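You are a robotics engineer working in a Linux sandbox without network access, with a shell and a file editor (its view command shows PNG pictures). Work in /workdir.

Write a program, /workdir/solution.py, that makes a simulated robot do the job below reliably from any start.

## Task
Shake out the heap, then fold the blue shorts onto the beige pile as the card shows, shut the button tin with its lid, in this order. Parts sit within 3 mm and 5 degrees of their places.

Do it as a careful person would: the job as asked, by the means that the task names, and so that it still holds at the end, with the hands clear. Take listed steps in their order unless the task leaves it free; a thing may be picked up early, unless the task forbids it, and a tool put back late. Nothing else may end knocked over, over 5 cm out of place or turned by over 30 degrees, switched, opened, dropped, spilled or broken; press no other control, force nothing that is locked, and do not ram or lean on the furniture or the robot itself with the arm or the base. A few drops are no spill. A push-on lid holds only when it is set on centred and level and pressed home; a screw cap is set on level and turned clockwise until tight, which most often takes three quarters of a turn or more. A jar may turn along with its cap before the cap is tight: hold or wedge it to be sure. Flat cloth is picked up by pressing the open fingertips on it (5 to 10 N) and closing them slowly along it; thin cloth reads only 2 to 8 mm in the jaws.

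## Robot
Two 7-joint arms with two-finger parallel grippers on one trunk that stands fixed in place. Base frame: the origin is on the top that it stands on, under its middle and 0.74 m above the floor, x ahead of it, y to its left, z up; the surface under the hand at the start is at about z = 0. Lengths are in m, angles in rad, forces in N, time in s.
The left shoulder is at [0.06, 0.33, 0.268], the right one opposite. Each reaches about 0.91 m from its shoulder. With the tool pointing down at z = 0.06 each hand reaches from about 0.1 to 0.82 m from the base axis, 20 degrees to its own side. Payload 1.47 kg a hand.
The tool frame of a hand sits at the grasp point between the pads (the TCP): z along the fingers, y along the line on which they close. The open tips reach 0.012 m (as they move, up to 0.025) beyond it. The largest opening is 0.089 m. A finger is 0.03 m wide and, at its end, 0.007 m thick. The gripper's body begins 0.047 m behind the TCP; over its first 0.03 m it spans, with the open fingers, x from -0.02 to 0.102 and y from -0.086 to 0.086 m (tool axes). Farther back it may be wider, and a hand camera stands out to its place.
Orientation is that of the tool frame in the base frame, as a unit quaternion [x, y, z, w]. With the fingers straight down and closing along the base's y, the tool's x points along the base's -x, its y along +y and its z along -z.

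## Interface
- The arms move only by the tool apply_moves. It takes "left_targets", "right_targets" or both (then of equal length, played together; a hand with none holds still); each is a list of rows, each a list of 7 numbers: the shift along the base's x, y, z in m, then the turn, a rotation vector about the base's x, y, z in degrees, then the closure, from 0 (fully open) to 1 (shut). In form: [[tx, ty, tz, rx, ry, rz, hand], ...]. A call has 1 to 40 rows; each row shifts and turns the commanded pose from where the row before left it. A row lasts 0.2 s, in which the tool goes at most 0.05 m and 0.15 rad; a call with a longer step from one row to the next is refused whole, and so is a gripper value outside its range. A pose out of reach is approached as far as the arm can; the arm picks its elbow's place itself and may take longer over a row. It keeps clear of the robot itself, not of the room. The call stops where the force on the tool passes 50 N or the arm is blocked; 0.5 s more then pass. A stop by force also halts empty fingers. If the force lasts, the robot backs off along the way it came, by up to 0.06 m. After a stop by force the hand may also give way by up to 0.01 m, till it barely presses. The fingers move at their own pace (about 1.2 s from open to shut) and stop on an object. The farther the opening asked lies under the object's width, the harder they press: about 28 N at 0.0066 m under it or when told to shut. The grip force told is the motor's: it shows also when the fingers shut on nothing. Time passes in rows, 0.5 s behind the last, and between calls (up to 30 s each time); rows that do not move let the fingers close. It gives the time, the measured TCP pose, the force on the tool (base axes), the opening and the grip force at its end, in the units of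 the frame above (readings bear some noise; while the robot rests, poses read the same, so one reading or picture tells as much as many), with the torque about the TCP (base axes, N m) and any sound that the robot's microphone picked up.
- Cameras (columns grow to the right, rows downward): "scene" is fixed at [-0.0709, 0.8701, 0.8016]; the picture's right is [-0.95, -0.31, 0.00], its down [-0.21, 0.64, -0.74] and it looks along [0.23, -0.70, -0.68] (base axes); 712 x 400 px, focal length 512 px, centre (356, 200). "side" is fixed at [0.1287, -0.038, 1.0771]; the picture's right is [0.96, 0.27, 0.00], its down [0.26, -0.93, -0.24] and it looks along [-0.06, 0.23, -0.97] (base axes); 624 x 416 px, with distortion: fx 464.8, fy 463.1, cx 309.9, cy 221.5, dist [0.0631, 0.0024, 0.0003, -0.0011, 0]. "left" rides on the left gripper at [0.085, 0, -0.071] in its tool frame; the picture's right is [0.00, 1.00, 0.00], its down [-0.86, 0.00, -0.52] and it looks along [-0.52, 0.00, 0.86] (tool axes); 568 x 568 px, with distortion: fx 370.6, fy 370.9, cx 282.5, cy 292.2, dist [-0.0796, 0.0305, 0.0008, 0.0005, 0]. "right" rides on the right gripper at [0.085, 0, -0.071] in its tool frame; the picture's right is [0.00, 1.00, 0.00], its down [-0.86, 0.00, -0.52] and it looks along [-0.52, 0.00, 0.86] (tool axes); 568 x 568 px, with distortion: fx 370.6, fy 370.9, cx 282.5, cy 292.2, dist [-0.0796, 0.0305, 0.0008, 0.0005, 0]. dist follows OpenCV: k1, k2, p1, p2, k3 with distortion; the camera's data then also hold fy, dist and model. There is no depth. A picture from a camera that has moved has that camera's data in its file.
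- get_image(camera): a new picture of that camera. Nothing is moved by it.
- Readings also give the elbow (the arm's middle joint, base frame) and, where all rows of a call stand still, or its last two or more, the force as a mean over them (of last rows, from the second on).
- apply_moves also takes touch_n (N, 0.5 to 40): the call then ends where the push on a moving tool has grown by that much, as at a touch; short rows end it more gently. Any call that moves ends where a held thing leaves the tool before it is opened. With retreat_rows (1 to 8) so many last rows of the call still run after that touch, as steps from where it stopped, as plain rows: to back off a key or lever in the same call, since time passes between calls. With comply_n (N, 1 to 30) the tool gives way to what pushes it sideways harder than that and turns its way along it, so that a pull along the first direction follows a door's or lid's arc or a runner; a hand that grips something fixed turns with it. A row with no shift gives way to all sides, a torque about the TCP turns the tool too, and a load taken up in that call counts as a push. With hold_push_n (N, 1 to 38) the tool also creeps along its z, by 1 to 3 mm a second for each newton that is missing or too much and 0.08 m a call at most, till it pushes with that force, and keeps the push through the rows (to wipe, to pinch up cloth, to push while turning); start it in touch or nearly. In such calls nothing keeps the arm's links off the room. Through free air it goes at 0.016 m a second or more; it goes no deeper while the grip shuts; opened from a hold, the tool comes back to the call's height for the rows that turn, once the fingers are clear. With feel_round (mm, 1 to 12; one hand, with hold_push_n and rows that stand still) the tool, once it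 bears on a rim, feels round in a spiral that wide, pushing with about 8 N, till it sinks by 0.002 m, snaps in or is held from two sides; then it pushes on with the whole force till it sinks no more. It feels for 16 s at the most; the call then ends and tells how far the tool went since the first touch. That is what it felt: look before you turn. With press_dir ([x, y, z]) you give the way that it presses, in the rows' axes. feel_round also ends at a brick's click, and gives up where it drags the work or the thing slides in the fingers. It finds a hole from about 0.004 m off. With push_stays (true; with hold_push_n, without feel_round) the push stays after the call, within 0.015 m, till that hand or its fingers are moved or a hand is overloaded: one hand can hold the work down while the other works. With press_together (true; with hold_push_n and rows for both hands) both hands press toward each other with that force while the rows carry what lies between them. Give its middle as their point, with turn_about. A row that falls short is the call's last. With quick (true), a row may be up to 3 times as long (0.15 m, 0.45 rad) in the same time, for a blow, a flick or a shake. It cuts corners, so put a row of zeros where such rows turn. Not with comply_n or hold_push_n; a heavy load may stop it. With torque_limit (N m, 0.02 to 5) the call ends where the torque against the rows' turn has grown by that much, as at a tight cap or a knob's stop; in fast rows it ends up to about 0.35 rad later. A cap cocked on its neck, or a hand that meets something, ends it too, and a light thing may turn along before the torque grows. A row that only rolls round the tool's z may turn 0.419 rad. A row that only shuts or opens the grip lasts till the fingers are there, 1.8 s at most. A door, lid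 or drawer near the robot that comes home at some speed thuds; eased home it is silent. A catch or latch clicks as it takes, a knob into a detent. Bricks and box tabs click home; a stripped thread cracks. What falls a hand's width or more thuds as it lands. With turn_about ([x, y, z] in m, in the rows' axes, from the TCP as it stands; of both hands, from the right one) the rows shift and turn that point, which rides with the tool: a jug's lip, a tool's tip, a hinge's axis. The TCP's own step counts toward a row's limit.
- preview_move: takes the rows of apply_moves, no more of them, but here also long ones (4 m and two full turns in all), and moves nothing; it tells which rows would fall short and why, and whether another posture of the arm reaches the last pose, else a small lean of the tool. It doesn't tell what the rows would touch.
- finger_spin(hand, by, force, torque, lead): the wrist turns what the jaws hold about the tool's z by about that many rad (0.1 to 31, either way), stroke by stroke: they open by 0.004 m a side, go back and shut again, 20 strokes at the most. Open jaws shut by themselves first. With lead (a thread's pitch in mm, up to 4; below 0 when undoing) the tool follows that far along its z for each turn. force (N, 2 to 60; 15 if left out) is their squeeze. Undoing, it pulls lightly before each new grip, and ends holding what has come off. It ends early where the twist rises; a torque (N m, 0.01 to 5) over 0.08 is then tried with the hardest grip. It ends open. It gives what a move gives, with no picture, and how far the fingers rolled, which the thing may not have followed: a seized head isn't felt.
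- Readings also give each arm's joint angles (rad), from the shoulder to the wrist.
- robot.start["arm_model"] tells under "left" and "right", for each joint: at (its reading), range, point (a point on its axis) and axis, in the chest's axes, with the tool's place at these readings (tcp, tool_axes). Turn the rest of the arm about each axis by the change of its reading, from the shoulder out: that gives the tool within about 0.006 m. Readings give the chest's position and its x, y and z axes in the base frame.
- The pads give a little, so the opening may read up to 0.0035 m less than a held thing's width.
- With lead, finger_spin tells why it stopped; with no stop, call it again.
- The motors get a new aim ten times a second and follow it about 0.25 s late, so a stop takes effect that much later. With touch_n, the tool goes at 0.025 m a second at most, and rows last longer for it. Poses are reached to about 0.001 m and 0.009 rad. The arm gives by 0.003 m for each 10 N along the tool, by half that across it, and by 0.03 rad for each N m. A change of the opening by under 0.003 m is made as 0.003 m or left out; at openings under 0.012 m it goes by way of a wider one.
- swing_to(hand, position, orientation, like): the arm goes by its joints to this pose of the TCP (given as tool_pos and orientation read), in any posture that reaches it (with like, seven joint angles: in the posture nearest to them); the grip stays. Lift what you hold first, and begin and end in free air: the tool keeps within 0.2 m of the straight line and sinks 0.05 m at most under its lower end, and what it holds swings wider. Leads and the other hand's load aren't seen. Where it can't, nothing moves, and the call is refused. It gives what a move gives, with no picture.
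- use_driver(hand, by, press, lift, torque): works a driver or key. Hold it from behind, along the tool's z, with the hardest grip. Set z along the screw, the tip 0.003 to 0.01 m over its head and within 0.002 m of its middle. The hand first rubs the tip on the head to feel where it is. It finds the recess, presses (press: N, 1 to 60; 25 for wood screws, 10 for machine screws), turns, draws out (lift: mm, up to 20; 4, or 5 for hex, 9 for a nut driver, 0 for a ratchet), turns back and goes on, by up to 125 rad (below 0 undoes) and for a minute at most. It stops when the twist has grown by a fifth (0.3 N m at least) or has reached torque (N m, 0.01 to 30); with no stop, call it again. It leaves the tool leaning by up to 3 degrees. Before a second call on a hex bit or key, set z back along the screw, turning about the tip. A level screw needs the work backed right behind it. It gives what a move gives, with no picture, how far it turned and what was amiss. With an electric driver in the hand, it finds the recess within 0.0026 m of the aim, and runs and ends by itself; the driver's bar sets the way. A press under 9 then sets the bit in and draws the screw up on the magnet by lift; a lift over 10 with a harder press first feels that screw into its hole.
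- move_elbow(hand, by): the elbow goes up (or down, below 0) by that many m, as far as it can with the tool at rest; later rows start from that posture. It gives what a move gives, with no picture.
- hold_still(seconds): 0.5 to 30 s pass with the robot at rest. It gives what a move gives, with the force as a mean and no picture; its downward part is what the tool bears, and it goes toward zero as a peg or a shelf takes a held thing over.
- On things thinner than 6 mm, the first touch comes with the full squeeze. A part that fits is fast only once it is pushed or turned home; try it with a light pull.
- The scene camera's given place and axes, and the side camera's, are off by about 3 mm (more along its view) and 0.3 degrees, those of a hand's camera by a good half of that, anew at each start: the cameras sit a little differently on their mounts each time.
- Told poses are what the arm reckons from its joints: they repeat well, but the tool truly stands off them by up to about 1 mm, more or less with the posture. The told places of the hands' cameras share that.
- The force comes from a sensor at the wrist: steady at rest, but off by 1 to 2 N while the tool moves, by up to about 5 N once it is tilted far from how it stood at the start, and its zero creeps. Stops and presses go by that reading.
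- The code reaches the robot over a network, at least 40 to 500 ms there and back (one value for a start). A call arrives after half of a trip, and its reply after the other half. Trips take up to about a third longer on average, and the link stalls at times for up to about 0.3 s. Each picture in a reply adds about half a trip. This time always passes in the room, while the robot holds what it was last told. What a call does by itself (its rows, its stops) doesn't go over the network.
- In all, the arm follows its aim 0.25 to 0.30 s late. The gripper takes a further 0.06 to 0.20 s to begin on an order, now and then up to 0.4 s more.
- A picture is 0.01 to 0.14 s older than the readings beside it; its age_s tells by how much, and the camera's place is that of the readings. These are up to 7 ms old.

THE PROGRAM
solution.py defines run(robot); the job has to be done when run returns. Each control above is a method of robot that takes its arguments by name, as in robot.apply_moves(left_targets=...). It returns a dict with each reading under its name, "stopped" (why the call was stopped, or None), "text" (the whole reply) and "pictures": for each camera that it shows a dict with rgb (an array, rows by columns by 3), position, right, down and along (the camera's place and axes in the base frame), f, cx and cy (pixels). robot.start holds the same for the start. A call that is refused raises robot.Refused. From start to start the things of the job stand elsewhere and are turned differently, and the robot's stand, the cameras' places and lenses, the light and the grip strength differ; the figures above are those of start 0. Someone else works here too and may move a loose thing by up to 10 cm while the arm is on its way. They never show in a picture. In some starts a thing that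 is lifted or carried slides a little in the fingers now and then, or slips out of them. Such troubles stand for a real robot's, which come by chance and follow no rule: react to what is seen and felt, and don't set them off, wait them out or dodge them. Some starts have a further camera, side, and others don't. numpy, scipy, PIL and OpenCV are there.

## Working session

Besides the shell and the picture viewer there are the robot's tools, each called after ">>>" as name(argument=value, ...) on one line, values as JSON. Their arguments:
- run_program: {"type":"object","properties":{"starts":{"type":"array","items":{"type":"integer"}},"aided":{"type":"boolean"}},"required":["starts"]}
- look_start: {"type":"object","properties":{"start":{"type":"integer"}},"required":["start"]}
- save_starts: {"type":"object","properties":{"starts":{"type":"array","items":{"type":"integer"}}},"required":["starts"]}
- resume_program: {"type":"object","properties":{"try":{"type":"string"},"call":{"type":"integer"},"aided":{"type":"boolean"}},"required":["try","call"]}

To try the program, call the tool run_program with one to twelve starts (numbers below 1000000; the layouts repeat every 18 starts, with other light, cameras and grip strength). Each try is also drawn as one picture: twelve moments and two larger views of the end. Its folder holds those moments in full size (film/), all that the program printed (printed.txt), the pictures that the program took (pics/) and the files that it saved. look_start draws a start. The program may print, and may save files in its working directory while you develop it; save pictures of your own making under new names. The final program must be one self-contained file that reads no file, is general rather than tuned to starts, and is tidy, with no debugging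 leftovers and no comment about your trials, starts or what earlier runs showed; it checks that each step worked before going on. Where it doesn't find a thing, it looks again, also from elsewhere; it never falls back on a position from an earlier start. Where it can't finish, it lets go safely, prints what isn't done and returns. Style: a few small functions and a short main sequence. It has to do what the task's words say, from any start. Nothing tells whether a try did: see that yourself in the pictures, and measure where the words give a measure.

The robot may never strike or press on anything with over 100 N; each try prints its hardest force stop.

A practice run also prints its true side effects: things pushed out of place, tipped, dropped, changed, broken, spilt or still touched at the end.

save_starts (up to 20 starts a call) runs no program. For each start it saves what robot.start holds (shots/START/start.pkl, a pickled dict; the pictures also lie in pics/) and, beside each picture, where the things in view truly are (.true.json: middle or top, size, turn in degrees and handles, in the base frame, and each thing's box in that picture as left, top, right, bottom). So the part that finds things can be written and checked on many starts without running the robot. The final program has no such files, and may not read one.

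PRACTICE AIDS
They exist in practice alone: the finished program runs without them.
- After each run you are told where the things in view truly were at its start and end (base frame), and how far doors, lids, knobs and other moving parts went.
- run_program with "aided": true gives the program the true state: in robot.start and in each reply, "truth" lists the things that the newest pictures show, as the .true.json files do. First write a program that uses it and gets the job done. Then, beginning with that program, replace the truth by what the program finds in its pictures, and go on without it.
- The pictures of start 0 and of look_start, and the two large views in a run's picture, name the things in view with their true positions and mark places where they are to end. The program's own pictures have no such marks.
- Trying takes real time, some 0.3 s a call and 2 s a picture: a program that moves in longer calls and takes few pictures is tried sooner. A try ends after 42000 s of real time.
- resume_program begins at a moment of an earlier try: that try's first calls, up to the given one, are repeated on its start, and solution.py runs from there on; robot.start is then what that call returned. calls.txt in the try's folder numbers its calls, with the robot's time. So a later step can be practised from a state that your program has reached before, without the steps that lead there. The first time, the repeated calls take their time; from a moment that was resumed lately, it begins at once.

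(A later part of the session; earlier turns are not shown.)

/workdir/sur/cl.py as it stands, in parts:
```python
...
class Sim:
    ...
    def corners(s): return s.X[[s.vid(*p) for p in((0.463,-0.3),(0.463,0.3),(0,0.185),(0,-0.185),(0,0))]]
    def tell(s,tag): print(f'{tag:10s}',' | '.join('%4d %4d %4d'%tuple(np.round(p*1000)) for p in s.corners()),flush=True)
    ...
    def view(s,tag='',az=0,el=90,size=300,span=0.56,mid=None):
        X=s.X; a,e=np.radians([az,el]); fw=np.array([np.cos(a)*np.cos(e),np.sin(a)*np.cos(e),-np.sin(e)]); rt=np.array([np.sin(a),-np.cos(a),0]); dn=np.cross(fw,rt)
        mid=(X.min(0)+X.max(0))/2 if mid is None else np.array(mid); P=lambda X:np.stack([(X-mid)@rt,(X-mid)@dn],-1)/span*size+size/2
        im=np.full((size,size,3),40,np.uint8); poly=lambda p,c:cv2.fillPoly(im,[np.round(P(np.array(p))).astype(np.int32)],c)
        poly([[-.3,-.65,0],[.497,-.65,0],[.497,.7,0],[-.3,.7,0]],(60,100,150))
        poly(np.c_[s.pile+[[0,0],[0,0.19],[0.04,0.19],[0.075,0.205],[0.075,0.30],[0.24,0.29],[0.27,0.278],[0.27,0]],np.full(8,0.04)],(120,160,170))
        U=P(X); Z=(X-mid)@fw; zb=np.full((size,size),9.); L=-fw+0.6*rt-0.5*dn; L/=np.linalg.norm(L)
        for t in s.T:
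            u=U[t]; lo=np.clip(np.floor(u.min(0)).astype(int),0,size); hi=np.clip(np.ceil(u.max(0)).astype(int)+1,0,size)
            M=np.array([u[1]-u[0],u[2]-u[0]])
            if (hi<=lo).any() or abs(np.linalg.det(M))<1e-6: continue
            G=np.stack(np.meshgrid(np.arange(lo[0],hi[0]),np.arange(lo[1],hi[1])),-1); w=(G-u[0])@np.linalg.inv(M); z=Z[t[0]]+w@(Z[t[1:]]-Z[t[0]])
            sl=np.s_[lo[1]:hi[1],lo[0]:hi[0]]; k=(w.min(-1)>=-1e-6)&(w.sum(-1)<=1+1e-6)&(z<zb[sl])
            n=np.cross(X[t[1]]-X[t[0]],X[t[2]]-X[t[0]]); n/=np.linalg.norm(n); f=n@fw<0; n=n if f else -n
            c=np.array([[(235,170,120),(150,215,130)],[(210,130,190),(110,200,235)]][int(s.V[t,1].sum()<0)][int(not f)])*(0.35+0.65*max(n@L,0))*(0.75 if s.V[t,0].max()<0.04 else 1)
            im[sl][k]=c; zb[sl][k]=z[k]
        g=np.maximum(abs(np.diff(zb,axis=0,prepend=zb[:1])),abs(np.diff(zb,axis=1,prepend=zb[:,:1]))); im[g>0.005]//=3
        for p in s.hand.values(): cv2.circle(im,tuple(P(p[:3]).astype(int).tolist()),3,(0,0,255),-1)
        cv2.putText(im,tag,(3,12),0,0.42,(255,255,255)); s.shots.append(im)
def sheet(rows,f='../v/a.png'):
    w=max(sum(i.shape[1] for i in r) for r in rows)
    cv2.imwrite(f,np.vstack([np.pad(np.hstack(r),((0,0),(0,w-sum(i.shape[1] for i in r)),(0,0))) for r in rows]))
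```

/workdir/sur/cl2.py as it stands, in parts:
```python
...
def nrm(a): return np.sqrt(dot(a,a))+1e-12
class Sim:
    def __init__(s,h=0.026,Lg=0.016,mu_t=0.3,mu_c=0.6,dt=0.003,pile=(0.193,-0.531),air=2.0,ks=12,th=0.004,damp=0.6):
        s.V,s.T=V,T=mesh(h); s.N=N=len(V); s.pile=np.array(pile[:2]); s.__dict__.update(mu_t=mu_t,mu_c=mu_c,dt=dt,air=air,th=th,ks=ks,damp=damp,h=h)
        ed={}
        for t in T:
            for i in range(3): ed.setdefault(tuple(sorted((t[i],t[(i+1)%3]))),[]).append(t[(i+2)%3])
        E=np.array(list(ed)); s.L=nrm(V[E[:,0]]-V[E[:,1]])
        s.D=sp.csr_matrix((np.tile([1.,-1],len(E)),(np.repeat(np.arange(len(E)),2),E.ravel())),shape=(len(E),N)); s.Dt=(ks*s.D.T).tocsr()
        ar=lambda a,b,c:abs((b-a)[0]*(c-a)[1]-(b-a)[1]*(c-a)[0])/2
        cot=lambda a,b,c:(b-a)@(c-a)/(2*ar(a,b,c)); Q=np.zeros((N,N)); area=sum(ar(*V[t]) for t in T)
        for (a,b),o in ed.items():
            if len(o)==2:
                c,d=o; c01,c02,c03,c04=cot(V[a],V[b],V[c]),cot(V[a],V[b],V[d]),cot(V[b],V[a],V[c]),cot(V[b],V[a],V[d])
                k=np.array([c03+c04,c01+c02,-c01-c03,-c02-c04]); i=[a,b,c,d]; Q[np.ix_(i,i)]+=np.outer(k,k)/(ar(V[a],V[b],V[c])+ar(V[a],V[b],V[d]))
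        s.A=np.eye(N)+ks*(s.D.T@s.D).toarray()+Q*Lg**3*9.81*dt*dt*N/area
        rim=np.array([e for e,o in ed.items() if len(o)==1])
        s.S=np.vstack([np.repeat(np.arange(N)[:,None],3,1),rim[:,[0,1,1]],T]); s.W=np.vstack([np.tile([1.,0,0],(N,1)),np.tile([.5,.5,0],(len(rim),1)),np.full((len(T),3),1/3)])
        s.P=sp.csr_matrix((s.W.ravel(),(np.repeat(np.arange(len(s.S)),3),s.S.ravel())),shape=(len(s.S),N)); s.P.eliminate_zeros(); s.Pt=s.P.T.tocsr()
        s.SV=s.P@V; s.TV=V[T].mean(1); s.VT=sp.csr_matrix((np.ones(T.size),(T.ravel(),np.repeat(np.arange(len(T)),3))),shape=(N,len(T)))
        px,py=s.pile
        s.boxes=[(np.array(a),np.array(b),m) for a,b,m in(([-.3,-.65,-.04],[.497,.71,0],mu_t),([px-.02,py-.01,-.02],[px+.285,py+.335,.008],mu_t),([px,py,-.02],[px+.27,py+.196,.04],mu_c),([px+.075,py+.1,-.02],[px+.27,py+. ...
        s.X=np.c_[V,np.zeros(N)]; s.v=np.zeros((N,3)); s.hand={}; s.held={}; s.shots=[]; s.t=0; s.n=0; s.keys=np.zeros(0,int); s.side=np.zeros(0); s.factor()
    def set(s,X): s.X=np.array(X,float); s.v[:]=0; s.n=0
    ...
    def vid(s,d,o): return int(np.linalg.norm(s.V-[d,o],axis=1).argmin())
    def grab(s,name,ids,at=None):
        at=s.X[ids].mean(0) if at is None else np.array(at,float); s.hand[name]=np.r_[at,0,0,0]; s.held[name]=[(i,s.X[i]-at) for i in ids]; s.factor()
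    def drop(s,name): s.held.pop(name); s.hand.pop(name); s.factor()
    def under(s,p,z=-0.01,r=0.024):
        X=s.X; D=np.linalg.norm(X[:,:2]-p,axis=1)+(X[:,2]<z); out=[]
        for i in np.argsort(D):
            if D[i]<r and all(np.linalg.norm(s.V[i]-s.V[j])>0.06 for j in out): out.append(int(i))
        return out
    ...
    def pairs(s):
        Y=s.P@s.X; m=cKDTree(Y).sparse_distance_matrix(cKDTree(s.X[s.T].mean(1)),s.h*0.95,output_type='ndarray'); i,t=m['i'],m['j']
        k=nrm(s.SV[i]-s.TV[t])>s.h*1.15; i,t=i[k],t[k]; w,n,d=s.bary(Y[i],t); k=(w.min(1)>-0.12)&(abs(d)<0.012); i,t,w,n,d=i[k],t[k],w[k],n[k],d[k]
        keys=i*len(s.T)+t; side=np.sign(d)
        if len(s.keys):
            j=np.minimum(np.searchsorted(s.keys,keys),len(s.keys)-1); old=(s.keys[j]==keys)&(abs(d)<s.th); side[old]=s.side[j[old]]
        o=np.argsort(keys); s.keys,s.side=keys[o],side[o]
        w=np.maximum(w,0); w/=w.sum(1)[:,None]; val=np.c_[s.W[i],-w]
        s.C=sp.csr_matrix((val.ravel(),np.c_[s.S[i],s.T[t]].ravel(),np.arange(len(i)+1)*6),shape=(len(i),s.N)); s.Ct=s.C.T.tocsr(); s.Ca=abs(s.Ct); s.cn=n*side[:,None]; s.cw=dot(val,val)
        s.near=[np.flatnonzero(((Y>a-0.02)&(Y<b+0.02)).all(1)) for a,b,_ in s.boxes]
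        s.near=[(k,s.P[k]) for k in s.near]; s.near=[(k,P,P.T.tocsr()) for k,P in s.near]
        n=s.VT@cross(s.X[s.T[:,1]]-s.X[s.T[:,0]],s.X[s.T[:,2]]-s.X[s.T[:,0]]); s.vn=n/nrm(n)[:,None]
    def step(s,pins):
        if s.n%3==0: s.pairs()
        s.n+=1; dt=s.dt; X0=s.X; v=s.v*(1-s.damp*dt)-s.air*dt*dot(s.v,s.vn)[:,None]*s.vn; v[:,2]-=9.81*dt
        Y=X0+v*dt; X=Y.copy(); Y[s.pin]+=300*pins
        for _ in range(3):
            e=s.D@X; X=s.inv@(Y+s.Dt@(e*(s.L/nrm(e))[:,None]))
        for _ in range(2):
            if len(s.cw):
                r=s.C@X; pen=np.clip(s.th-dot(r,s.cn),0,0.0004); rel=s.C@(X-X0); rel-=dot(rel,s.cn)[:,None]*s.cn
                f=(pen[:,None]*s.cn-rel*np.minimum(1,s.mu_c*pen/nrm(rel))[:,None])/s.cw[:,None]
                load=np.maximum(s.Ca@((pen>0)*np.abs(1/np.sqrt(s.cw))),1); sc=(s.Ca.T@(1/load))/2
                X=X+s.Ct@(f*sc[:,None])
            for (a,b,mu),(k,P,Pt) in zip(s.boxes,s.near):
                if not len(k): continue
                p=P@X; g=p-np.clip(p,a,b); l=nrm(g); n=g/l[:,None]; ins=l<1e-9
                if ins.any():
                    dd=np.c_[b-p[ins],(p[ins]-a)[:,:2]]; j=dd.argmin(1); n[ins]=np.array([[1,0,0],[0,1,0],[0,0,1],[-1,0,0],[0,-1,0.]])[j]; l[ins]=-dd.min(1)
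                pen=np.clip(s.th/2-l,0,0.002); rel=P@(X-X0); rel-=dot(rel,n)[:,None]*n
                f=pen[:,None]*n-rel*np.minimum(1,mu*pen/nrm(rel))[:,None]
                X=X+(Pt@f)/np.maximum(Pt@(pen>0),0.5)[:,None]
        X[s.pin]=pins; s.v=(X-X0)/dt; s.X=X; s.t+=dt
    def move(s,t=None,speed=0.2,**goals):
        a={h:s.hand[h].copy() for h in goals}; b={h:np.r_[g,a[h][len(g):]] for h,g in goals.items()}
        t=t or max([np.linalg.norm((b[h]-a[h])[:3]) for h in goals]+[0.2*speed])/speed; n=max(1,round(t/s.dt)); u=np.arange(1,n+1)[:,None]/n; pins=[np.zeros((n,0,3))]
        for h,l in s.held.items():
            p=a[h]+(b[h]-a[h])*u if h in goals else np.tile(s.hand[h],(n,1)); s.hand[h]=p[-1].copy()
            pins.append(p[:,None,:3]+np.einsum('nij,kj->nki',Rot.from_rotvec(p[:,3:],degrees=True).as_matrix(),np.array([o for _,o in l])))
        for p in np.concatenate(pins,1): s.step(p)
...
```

View /workdir/v/a.png

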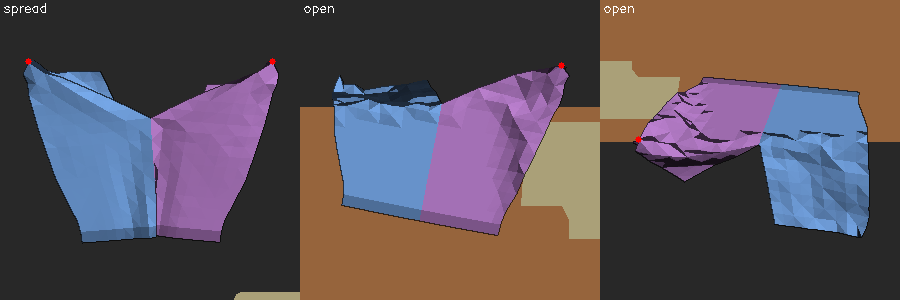

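```bash
cd /workdir/sur && cat > seq.py <<'E'
from cl2 import *
import pickle,sys
from multiprocessing import Pool
def hd(a): return np.array([np.cos(np.radians(a)),np.sin(np.radians(a))])
def opened(s,y=-0.03,x=0.178):
    """flat, the left hem over the edge, the right hem held"""
    X=np.c_[x+s.V[:,0],y+s.V[:,1],np.full(s.N,0.003)]; X[:,2]+=np.clip((s.pile[1]+0.40-X[:,1])/0.06,0,1)*0.04
    s.set(X); s.grab('r',[s.vid(0.437,-0.27)]); s.grab('a',[s.vid(0,0.1),s.vid(0,-0.1)])
    s.move(0.6,r=[0.595,y-0.27,0.055]); s.move(0.8); s.drop('a'); s.move(0.3)
def hfold(s,arc=(0.12,0.19),hem=(0.41,0.08),wend=-0.03):
    c=s.corners(); o=(c[2]+c[3])[:2]/2; left=c[2][1]-o[1]
    s.grab('l',[s.vid(0.026,-0.165)])
    a={h:s.hand[h][:2].copy() for h in'lr'}; b={'l':o+[0.026,left+wend],'r':o+[hem[0],left+hem[1]]}
    for t in(20,45,70,90,110,135,160,180):
        u=(1-np.cos(np.radians(t)))/2
        s.move(**{h:[*(a[h]+u*(b[h]-a[h])),0.035+0.04*(1-t/180)+k*np.sin(np.radians(t))] for h,k in zip('lr',arc)})
    s.move(0.5); s.move(0.5,l=[*s.hand['l'][:2],0.008]); s.drop('r'); s.move(1.0)
def band(s,outs=(0.16,0.025)):
    X=s.X; w=X[s.V[:,0]<0.001]; o=w[w[:,1].argmin()][:2]
    s.grab('r',s.under(o+[0.005,outs[1]])); 
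    if 'l' in s.held: s.drop('l')
    s.move(0.4); w=s.X[s.V[:,0]<0.001]; p=w[abs(w[:,1]-o[1]-outs[0]).argmin()][:2]
    s.grab('l',s.under(p)); s.half=np.linalg.norm(s.hand['l'][:2]-s.hand['r'][:2])/2; s.mid=s.hand['r'][1]-o[1]+s.half
    return o
def pair(s,x,y,z,turn=0,tilt=0,**k):
    a,l=s.half*hd(tilt); s.move(**{h:[*(np.array([x,y])+g*a*hd(turn+90)),z-g*l] for h,g in(('l',1),('r',-1))},**k)
def shake(s,n=3,d=0.08):
    for _ in range(n):
        for g in(-1,1): s.move(0.3,**{h:p[:3]+[0,0,g*d] for h,p in s.hand.items()}); s.move(0.1)
def slay(s,o,tilt=8,skew=0,hem=0.08,over=0.02):
    sl=np.tan(np.radians(tilt))
    def above(hang,down,turn,out=0,tilt=tilt,**k): pair(s,*(s.pile+[down,s.mid+hang*sl+out]),0.04+hang,turn,tilt,**k)
    pair(s,o[0]+0.1,o[1]+s.mid,0.22,speed=0.3); pair(s,0.36,-0.1,0.6,0,tilt,speed=0.3); shake(s); s.move(0.8); s.tell('hang'); s.view('hang',180,5)
    above(0.47,hem,-tilt-skew,t=2.4); s.move(1.0); s.tell('over')
    above(0.43,hem,-tilt-skew,speed=0.13); above(0.23,0.27+over,-tilt-skew,speed=0.13); s.move(0.5); s.view('legs',-50,35); s.tell('legs')
    above(0.2,0.23,tilt,speed=0.13); above(0.08,0.09,tilt/2,speed=0.13); above(0.022,0.02,0,tilt=0,speed=0.1)
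    s.drop('l'); s.drop('r'); s.move(0.8); s.tell('done')
def score(s,tag=''):
    L=s.X[:,:2]-s.pile; off=np.r_[L.min(0),L.max(0)]-[-0.001,0,0.272,0.306]
    s.view(f'{tag} top{1000*s.X[:,2].max():.0f} {np.round(1000*off).astype(int).tolist()}',span=0.42,mid=[*(s.pile+[0.135,0.15]),0.04])
def many(f,args):
    with Pool(2) as p: sheet(p.map(f,args,1))
E
cat > t2.py <<'E'
from seq import *
def f(k):
    s=Sim(**k); opened(s); s.tell('open'); s.view(str(k),span=0.7); hfold(s); s.tell('doubled'); s.view('doubled',span=0.45); o=band(s); slay(s,o); score(s); return s.shots
many(f,[dict(Lg=0.016),dict(Lg=0.022),dict(Lg=0.03),dict(Lg=0.022,mu_c=0.9,mu_t=0.4)])
E
export OMP_NUM_THREADS=1 OPENBLAS_NUM_THREADS=1; time python3 t2.py
```

```text
open        597 -298   14 |  559  205  -34 |  229  175    2 |  180 -193   10 |  203  -10    2
open        621 -294   24 |  363  233   16 |  182  157    2 |  175 -212   12 |  177  -28    2
doubled     526  197  -22 |  373  208    9 |  180  149    2 |  210   94    6 |  173  -36    2
doubled     434  209    5 |  489  138   33 |  441  299   17 |  240  117   22 |  319  248    2
hang        356 -148  546 |  324 -162  313 |  347  -23  579 |  339 -135  575 |  375 -163  605
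over        278 -424  456 |  253 -373  253 |  282 -288  485 |  250 -410  478 |  273 -446  499
hang        397  -62  452 |  380  -38  426 |  384  -17  531 |  371 -205  582 |  344  -61  596
legs        535 -407  175 |  468 -353  179 |  480 -353  263 |  456 -425  240 |  481 -472  259
over        250 -248  414 |  282 -276  330 |  294 -261  423 |  254 -443  495 |  262 -297  507
legs        459 -286  171 |  486 -321   95 |  496 -298  192 |  462 -464  252 |  479 -335  270
done         82 -493    2 |   86 -400    7 |  172 -481   22 |   84 -420   10 |   77 -396   27
open        615 -334   64 |  504  133    3 |  283  198    2 |  194 -163    2 |  237   18    2
doubled     405  224  131 |  291  206    7 |  186  184    2 |  252  193   24 |  324   96   64
done        312 -315   38 |  290 -350   48 |  226 -331   32 |  311 -497   51 |  204 -411   43
open        607 -307   17 |  504  156   -4 |  191  157    2 |  175 -213   12 |  182  -28    2
doubled     508  175  -35 |  552   90  -33 |  401  172   12 |  239  123    3 |  304  173    2
hang        462  -10  502 |  388  -75  546 |  289  -18  571 |  377  -77  597 |  346 -137  645
over        371 -346  407 |  312 -397  461 |  217 -312  476 |  294 -385  507 |  255 -442  555
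hang        368  -38  490 |  354   15  466 |  332  -12  553 |  364 -150  569 |  348 -141  608
over        258 -301  390 |  196 -243  357 |  286 -274  462 |  266 -408  480 |  262 -405  524
legs        581 -364  168 |  519 -428  220 |  420 -353  247 |  504 -418  267 |  465 -476  315
legs        517 -262  120 |  524 -265  131 |  533 -317  215 |  494 -444  254 |  462 -436  269
done         77 -251    2 |   20 -388   33 |  106 -391   47 |  102 -382   79 |   46 -421   27
done        464 -426   62 |  430 -423  106 |  381 -430  144 |  293 -514  161 |  346 -489  161
real	1m26.498s
user	2m35.888s
sys	0m13.101s
```

View /workdir/v/a.png

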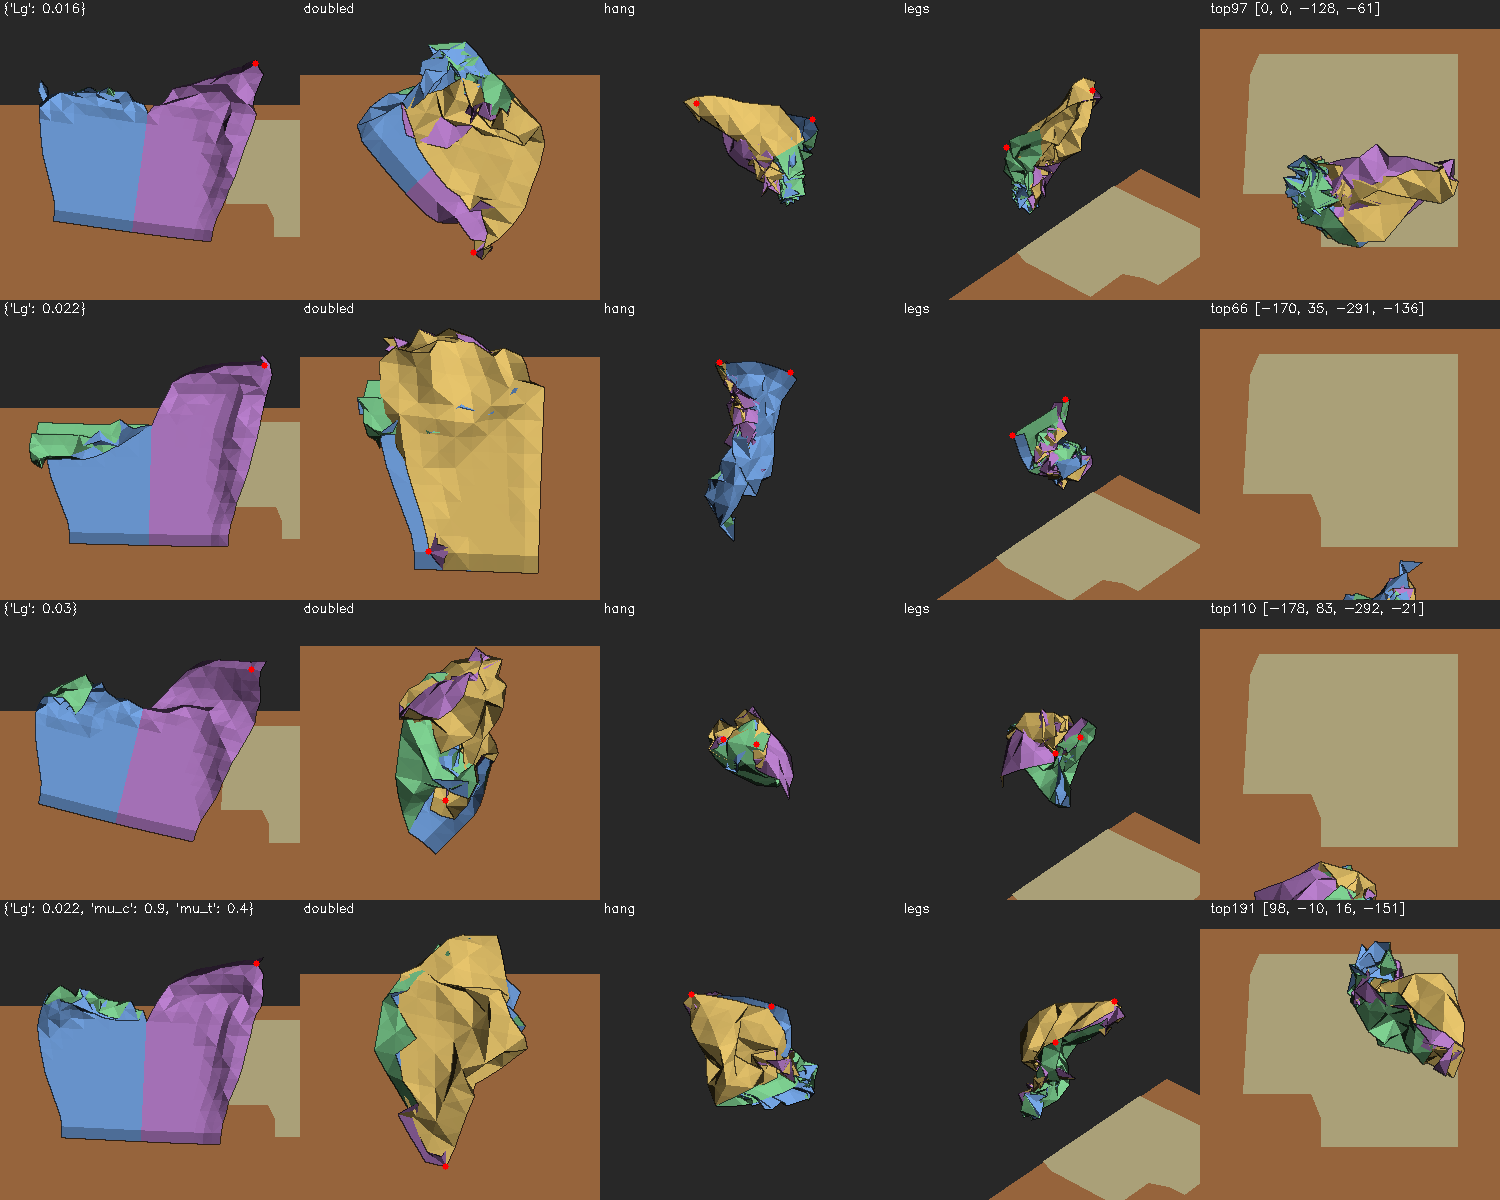

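```bash
cd /workdir/sur && sed -i 's/>s.h\*1.15/>s.h*1.9/' cl2.py && cat > t3.py <<'E'
from seq import *
def f(k):
    nos=k.pop('nos',0); s=Sim(**k)
    if nos: s.th=1e-5
    s.set(np.c_[0.178+s.V[:,0],s.V[:,1]+0.2,np.full(s.N,0.003)]); s.grab('a',[s.vid(0,0.1),s.vid(0,-0.1)])
    for i in range(4): s.move(0.5); s.view(f'{k} v{nrm(s.v).max():.2f} {len(s.cw)}',200,25,span=0.7)
    return s.shots
many(f,[dict(Lg=0.02),dict(Lg=0.02,ks=4),dict(Lg=0.02,air=0)])
E
export OMP_NUM_THREADS=1 OPENBLAS_NUM_THREADS=1; time python3 t3.py
```

```text
real	0m3.502s
user	0m4.816s
sys	0m0.074s
```

View /workdir/v/a.png

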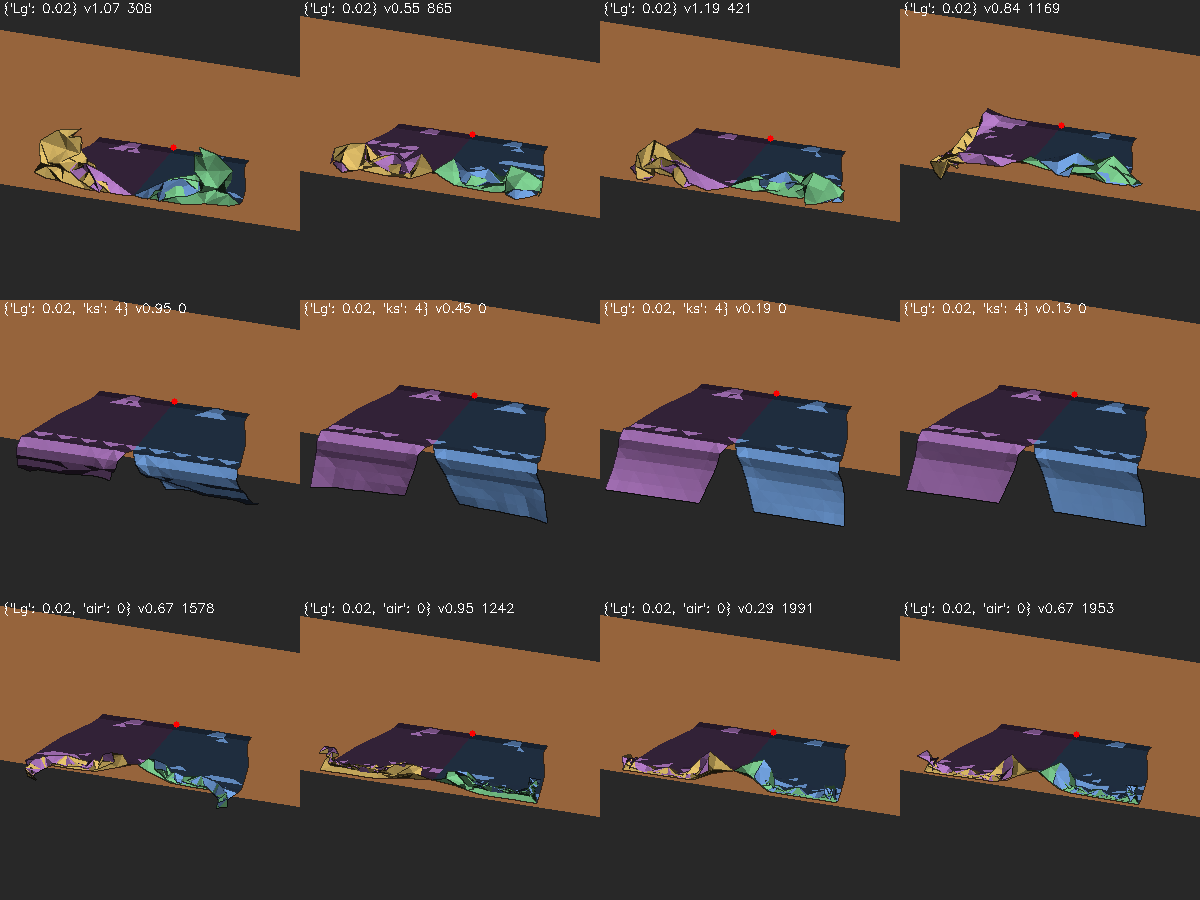

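```bash
cd /workdir/sur && python3 - <<'E'
s=open('cl2.py').read()
s=s.replace("dt=0.003,","dt=0.0025,").replace("ks=12","ks=3")
s=s.replace('''        for _ in range(3):
            e=s.D@X; X=s.inv@(Y+s.Dt@(e*(s.L/nrm(e))[:,None]))
''','''        om,Xp=1,X
        for k in range(6):
            e=s.D@X; Xn=s.inv@(Y+s.Dt@(e*(s.L/nrm(e))[:,None]))
            om=1 if k==0 else 2/(2-0.86) if k==1 else 4/(4-0.86*om); X,Xp=om*(Xn-Xp)+Xp,X
''')
open('cl2.py','w').write(s)
s=open('cl.py').read()
s=s.replace("g=np.maximum(abs(np.diff(zb,axis=0,prepend=zb[:1])),abs(np.diff(zb,axis=1,prepend=zb[:,:1]))); im[g>0.005]//=3","g=abs(cv2.Laplacian(zb,cv2.CV_64F)); im[g>0.004]//=2")
open('cl.py','w').write(s)
E
export OMP_NUM_THREADS=1 OPENBLAS_NUM_THREADS=1; time python3 t2.py
```

```text
open        577 -305   19 |  406   64    2 |  175   52    5 |  177 -213   13 |  178  -29    2
open        619 -330   41 |  421   78    2 |  179  146   18 |  177 -213   13 |  179  -29    2
doubled     544  213  -64 |  296  257   68 |   88  213   14 |  179  137   10 |  155   45    2
doubled     420  134  -57 |  456   35    7 |  182   42    6 |  194   53    6 |  164  -34    2
hang        333  -14  112 |  271 -110  140 |  369  -97  559 |  371  -74  558 |  341 -142  604
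hang        335 -239  158 |  430 -302  384 |  342   20  586 |  440 -205  576 |  355 -149  620
over        294 -248   38 |  180 -409   61 |  284 -387  470 |  291 -362  468 |  249 -433  514
over        227 -504   72 |  309 -564  296 |  270 -239  496 |  340 -476  486 |  261 -408  530
legs        366 -274   38 |  193 -314   24 |  498 -405  216 |  502 -393  228 |  473 -478  277
legs        199 -433   44 |  558 -533   24 |  482 -273  268 |  529 -487  211 |  484 -442  291
done        385 -284   41 |  248 -309   10 |  265 -411   58 |  268 -403   85 |  212 -504   42
done        201 -436   46 |  414 -533   33 |  216 -320   35 |  260 -488   93 |  205 -491   75
open        613 -337   55 |  384  199    2 |  180  155    2 |  177 -214   12 |  178  -30    2
open        611 -337   50 |  267 -206   20 |  181  155    2 |  177 -214   12 |  178  -30    2
doubled     404  268    2 |  298  230    2 |  155  126    2 |  180  145    4 |  172  -39   22
doubled     433  187    2 |  176  104    6 |  171  131    2 |  181  145    3 |  172  -33   22
hang        391   24  111 |  355   28  140 |  357  -27  613 |  364  -13  588 |  342 -180  615
over        336 -255   38 |  289 -243   48 |  281 -300  523 |  289 -286  497 |  244 -448  525
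hang        297 -126  131 |  361  -51  592 |  353  -26  588 |  355  -13  586 |  338 -184  611
legs        338 -231   38 |  235 -245   10 |  500 -335  283 |  494 -318  259 |  457 -488  290
over        207 -385   42 |  283 -327  502 |  275 -302  498 |  278 -288  497 |  240 -456  520
legs        215 -351   42 |  493 -361  262 |  485 -335  258 |  490 -321  258 |  450 -486  275
done        342 -229   38 |  234 -242   10 |  199 -365   42 |  217 -346   42 |  221 -528   62
done        213 -346   42 |  216 -379   48 |  231 -361   46 |  242 -344   46 |  201 -519   61
real	0m44.048s
user	1m22.996s
sys	0m0.115s
```

View /workdir/v/a.png

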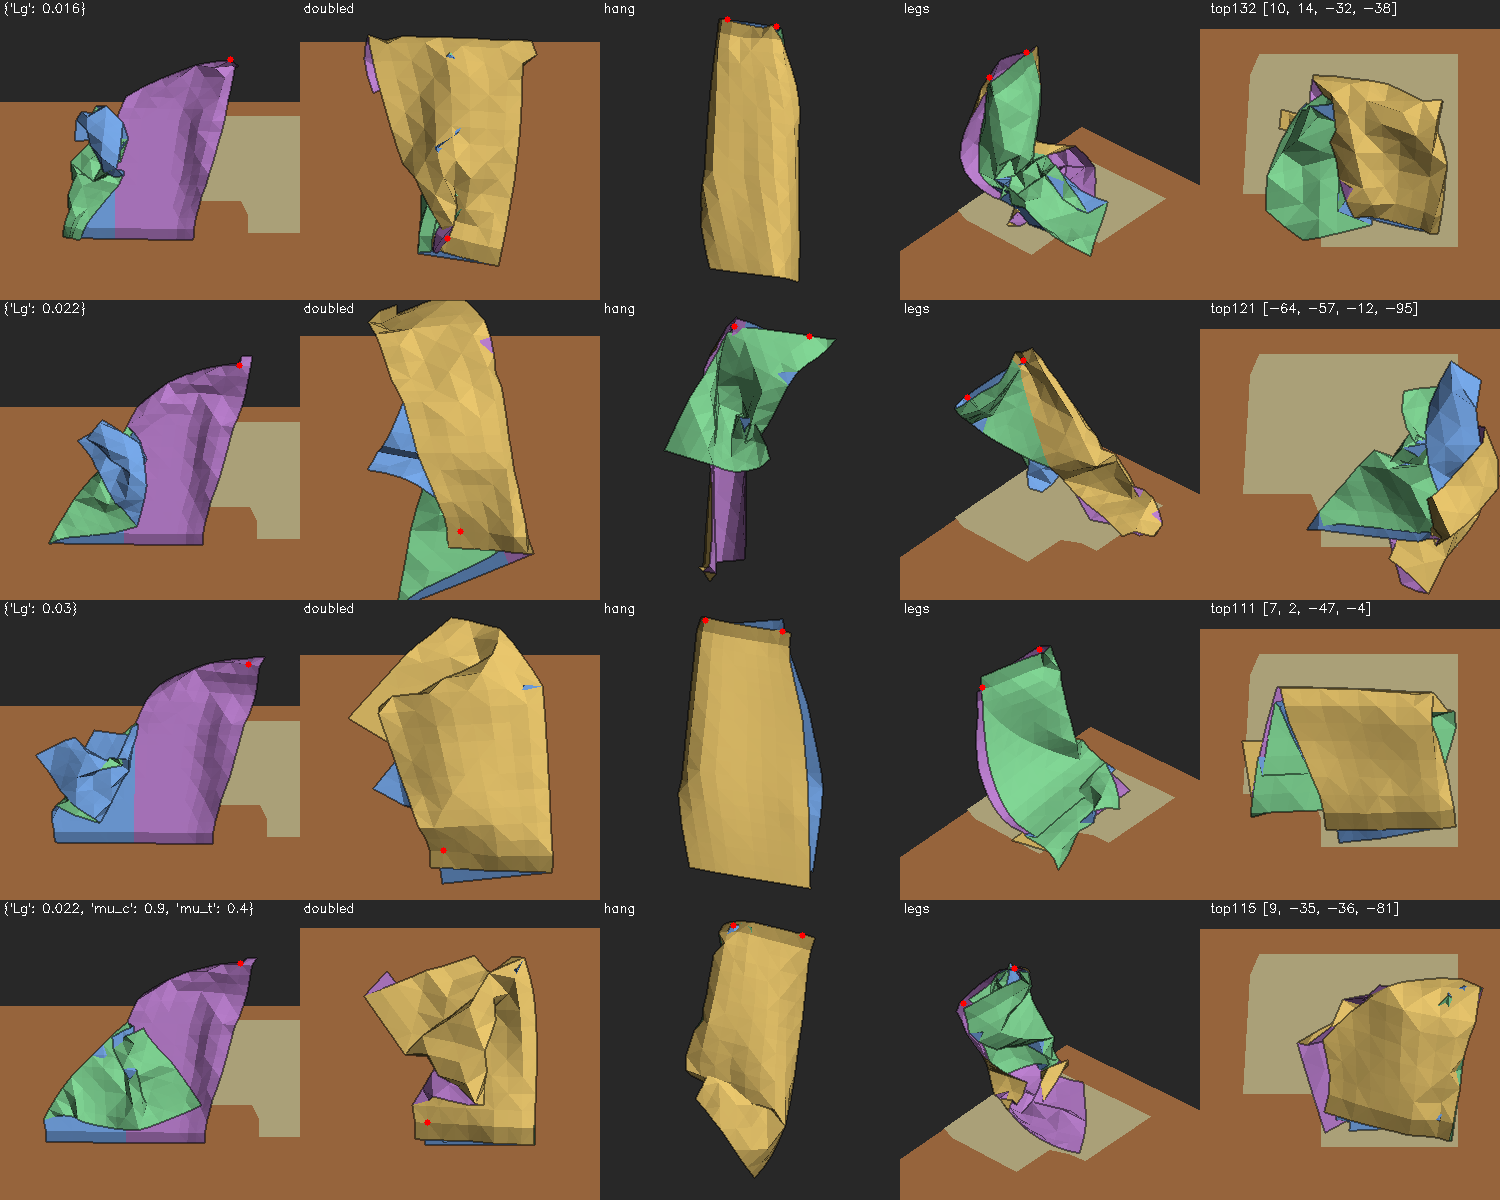

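```bash
cd /workdir/sur && sed -i 's/\[-.3,-.65,-.04\]/[-.3,-.65,-.7]/' cl2.py; export OMP_NUM_THREADS=1 OPENBLAS_NUM_THREADS=1; time python3 t2.py | sort -s -k1,1 | grep -E "doubled|hang|done"
```

```text
done        334 -260   38 |  266 -232   24 |  223 -344   63 |  248 -353   61 |  235 -522   67
done        278 -207   10 |  276 -232   36 |  216 -345   53 |  192 -332   42 |  206 -476   61
done        352 -235   38 |  278 -234   38 |  229 -347   47 |  237 -346   52 |  227 -530   45
done        350 -194    5 |  288 -227   37 |  220 -342   65 |  209 -352   72 |  250 -523   79
doubled     499  269 -140 |  499  232 -189 |  212  177    2 |  230  104    5 |  192   -7    2
doubled     516  178  -80 |  521  219 -203 |  230  185    2 |  197  157   17 |  204    2    2
doubled     503  269 -138 |  499  260 -162 |  196  160    2 |  182  144    5 |  189  -25    2
doubled     501  265 -138 |  525  249 -162 |  199  160    2 |  181  144    3 |  190  -25    2
hang        367   17  112 |  360   37  105 |  365  -10  583 |  347  -40  587 |  343 -159  596
hang        395   56  127 |  361   13   96 |  366   -8  574 |  365  -27  600 |  362 -193  608
hang        366   17  115 |  362   27  104 |  365  -12  583 |  357  -25  592 |  340 -176  607
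hang        359   87  148 |  357   32  105 |  356  -11  583 |  342  -27  602 |  344 -186  607
real	0m38.796s
user	1m14.876s
sys	0m0.160s
```

View /workdir/v/a.png

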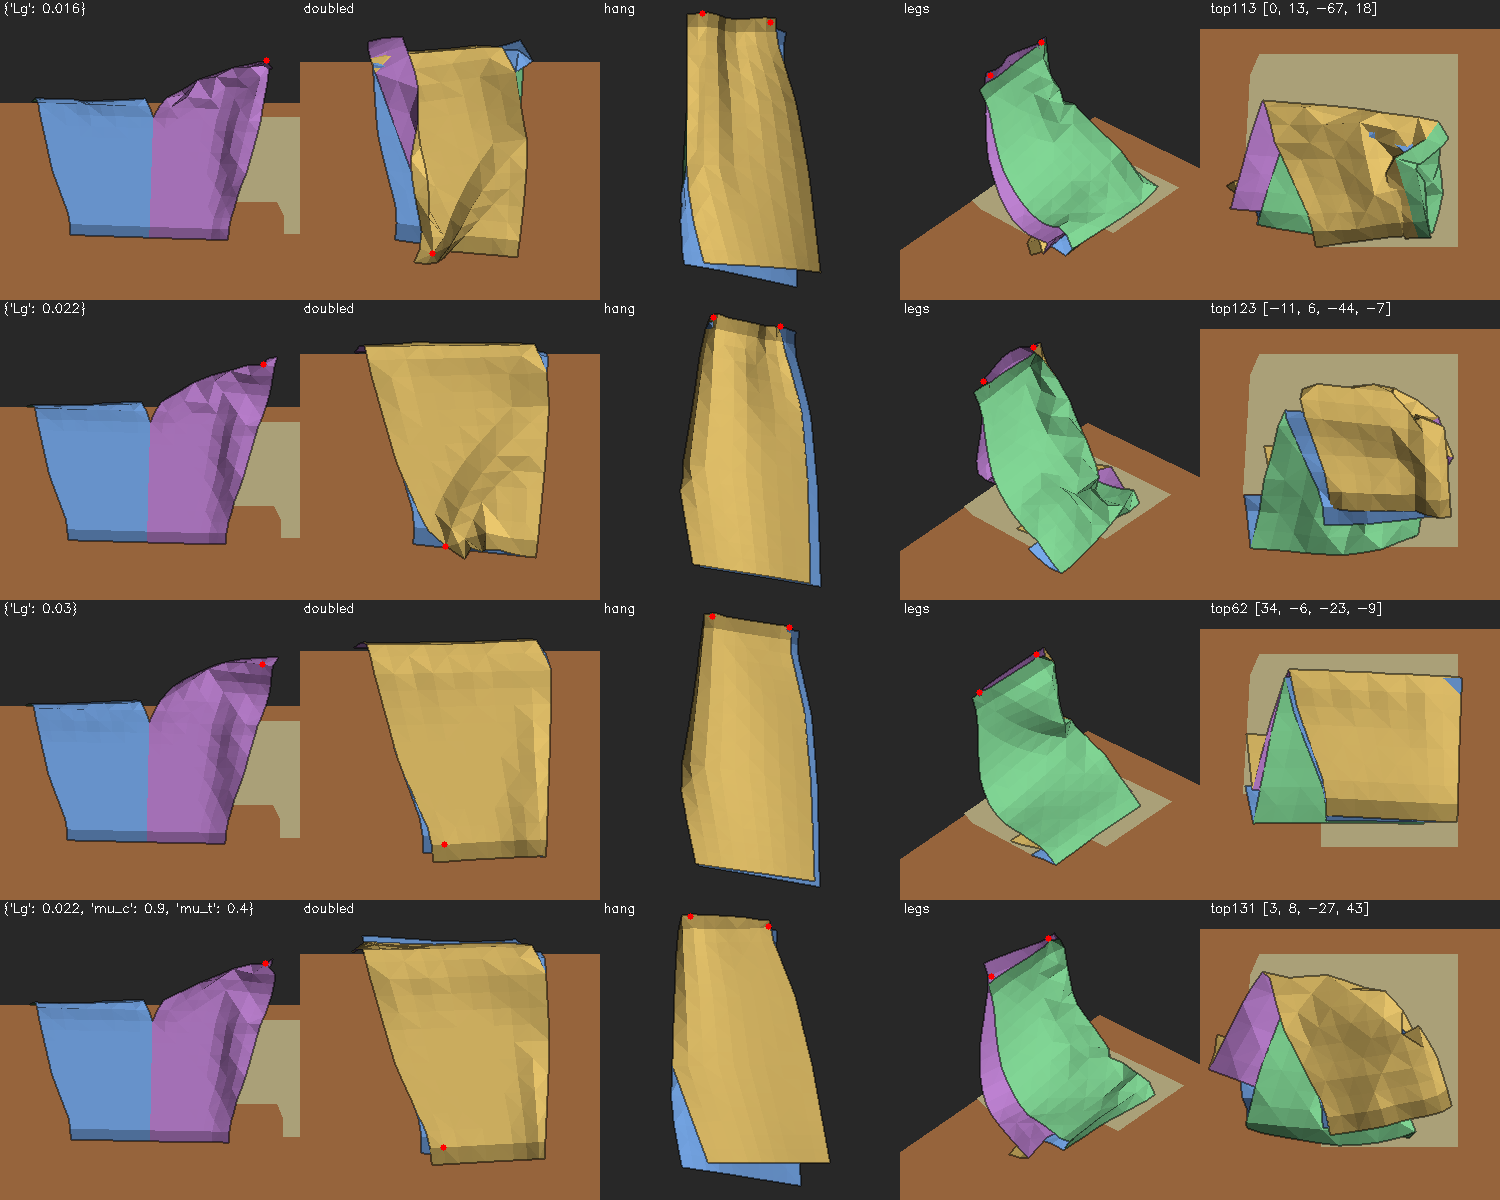

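```bash
cd /workdir/sur && cat >> seq.py <<'E'
def doubled(s,strip=0.045,rot=0,x=0.175,y=-0.04):
    d,o=s.V.T; top=o<-1e-6; u=abs(o); z=np.where(top,0.007,0.002)+top*0.012*(u<0.035)+0.005*(u<1e-6)
    edge=np.interp(d,[0,0.04,0.15,0.28,0.463],[0.185,0.187,0.232,0.265,0.30]); line=edge-strip*np.interp(d,[0,0.12,0.3,0.46],[0.35,0.8,1,0.9])
    over=top&(u>line); z=z+over*0.012; u=np.where(over,2*line-u,u)
    P=np.c_[d,u]; a=np.radians(rot); P[top]=P[top]+np.c_[u*a,0*u][top]
    s.set(np.c_[P+[x,y],z]); s.grab('a',[s.vid(0,0.15),s.vid(0,0.03),s.vid(0,-0.03),s.vid(0,-0.15)]); s.move(1.2); s.drop('a'); s.move(0.1)
def band2(s,outs=(0.16,0.025)):
    w=s.X[s.V[:,0]<0.001]; o=w[w[:,1].argmin()][:2]; top=np.flatnonzero(s.V[:,0]<0.001)
    for h,k in zip('lr',outs):
        ids=[int(i) for i in top if abs(s.X[i,1]-o[1]-k)<0.019]
        s.grab(h,ids,[s.X[ids,0].mean(),o[1]+k,0.005])
    s.half=np.linalg.norm(s.hand['l'][:2]-s.hand['r'][:2])/2; s.mid=s.hand['r'][1]-o[1]+s.half
    return o
def pair(s,x,y,z,turn=0,tilt=0,**k):
    a,l=s.half*hd(tilt); r=(Rot.from_euler('z',turn,degrees=True)*Rot.from_euler('x',-tilt,degrees=True)).as_rotvec(degrees=True)
    s.move(**{h:[*(np.array([x,y])+g*a*hd(turn+90)),z-g*l,*r] for h,g in(('l',1),('r',-1))},**k)
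E
cat > t4.py <<'E'
from seq import *
def f(a):
    k,tilt=a; s=Sim(**k); doubled(s); s.view(str(k),span=0.45); o=band2(s)
    pair(s,o[0]+0.1,o[1]+s.mid,0.22,speed=0.3); pair(s,0.36,-0.1,0.6,0,0,speed=0.3); s.move(0.6); s.view('0',180,20)
    for t in(8,20,35,8): pair(s,0.36,-0.1,0.6,0,t,t=0.6); shake(s,2); s.move(0.6); s.view(str(t),180,20)
    return s.shots
many(f,[(dict(Lg=l),0) for l in(0.013,0.016,0.02,0.025)])
E
export OMP_NUM_THREADS=1 OPENBLAS_NUM_THREADS=1; time python3 t4.py
```

```text
real	0m25.835s
user	0m50.266s
sys	0m0.106s
```

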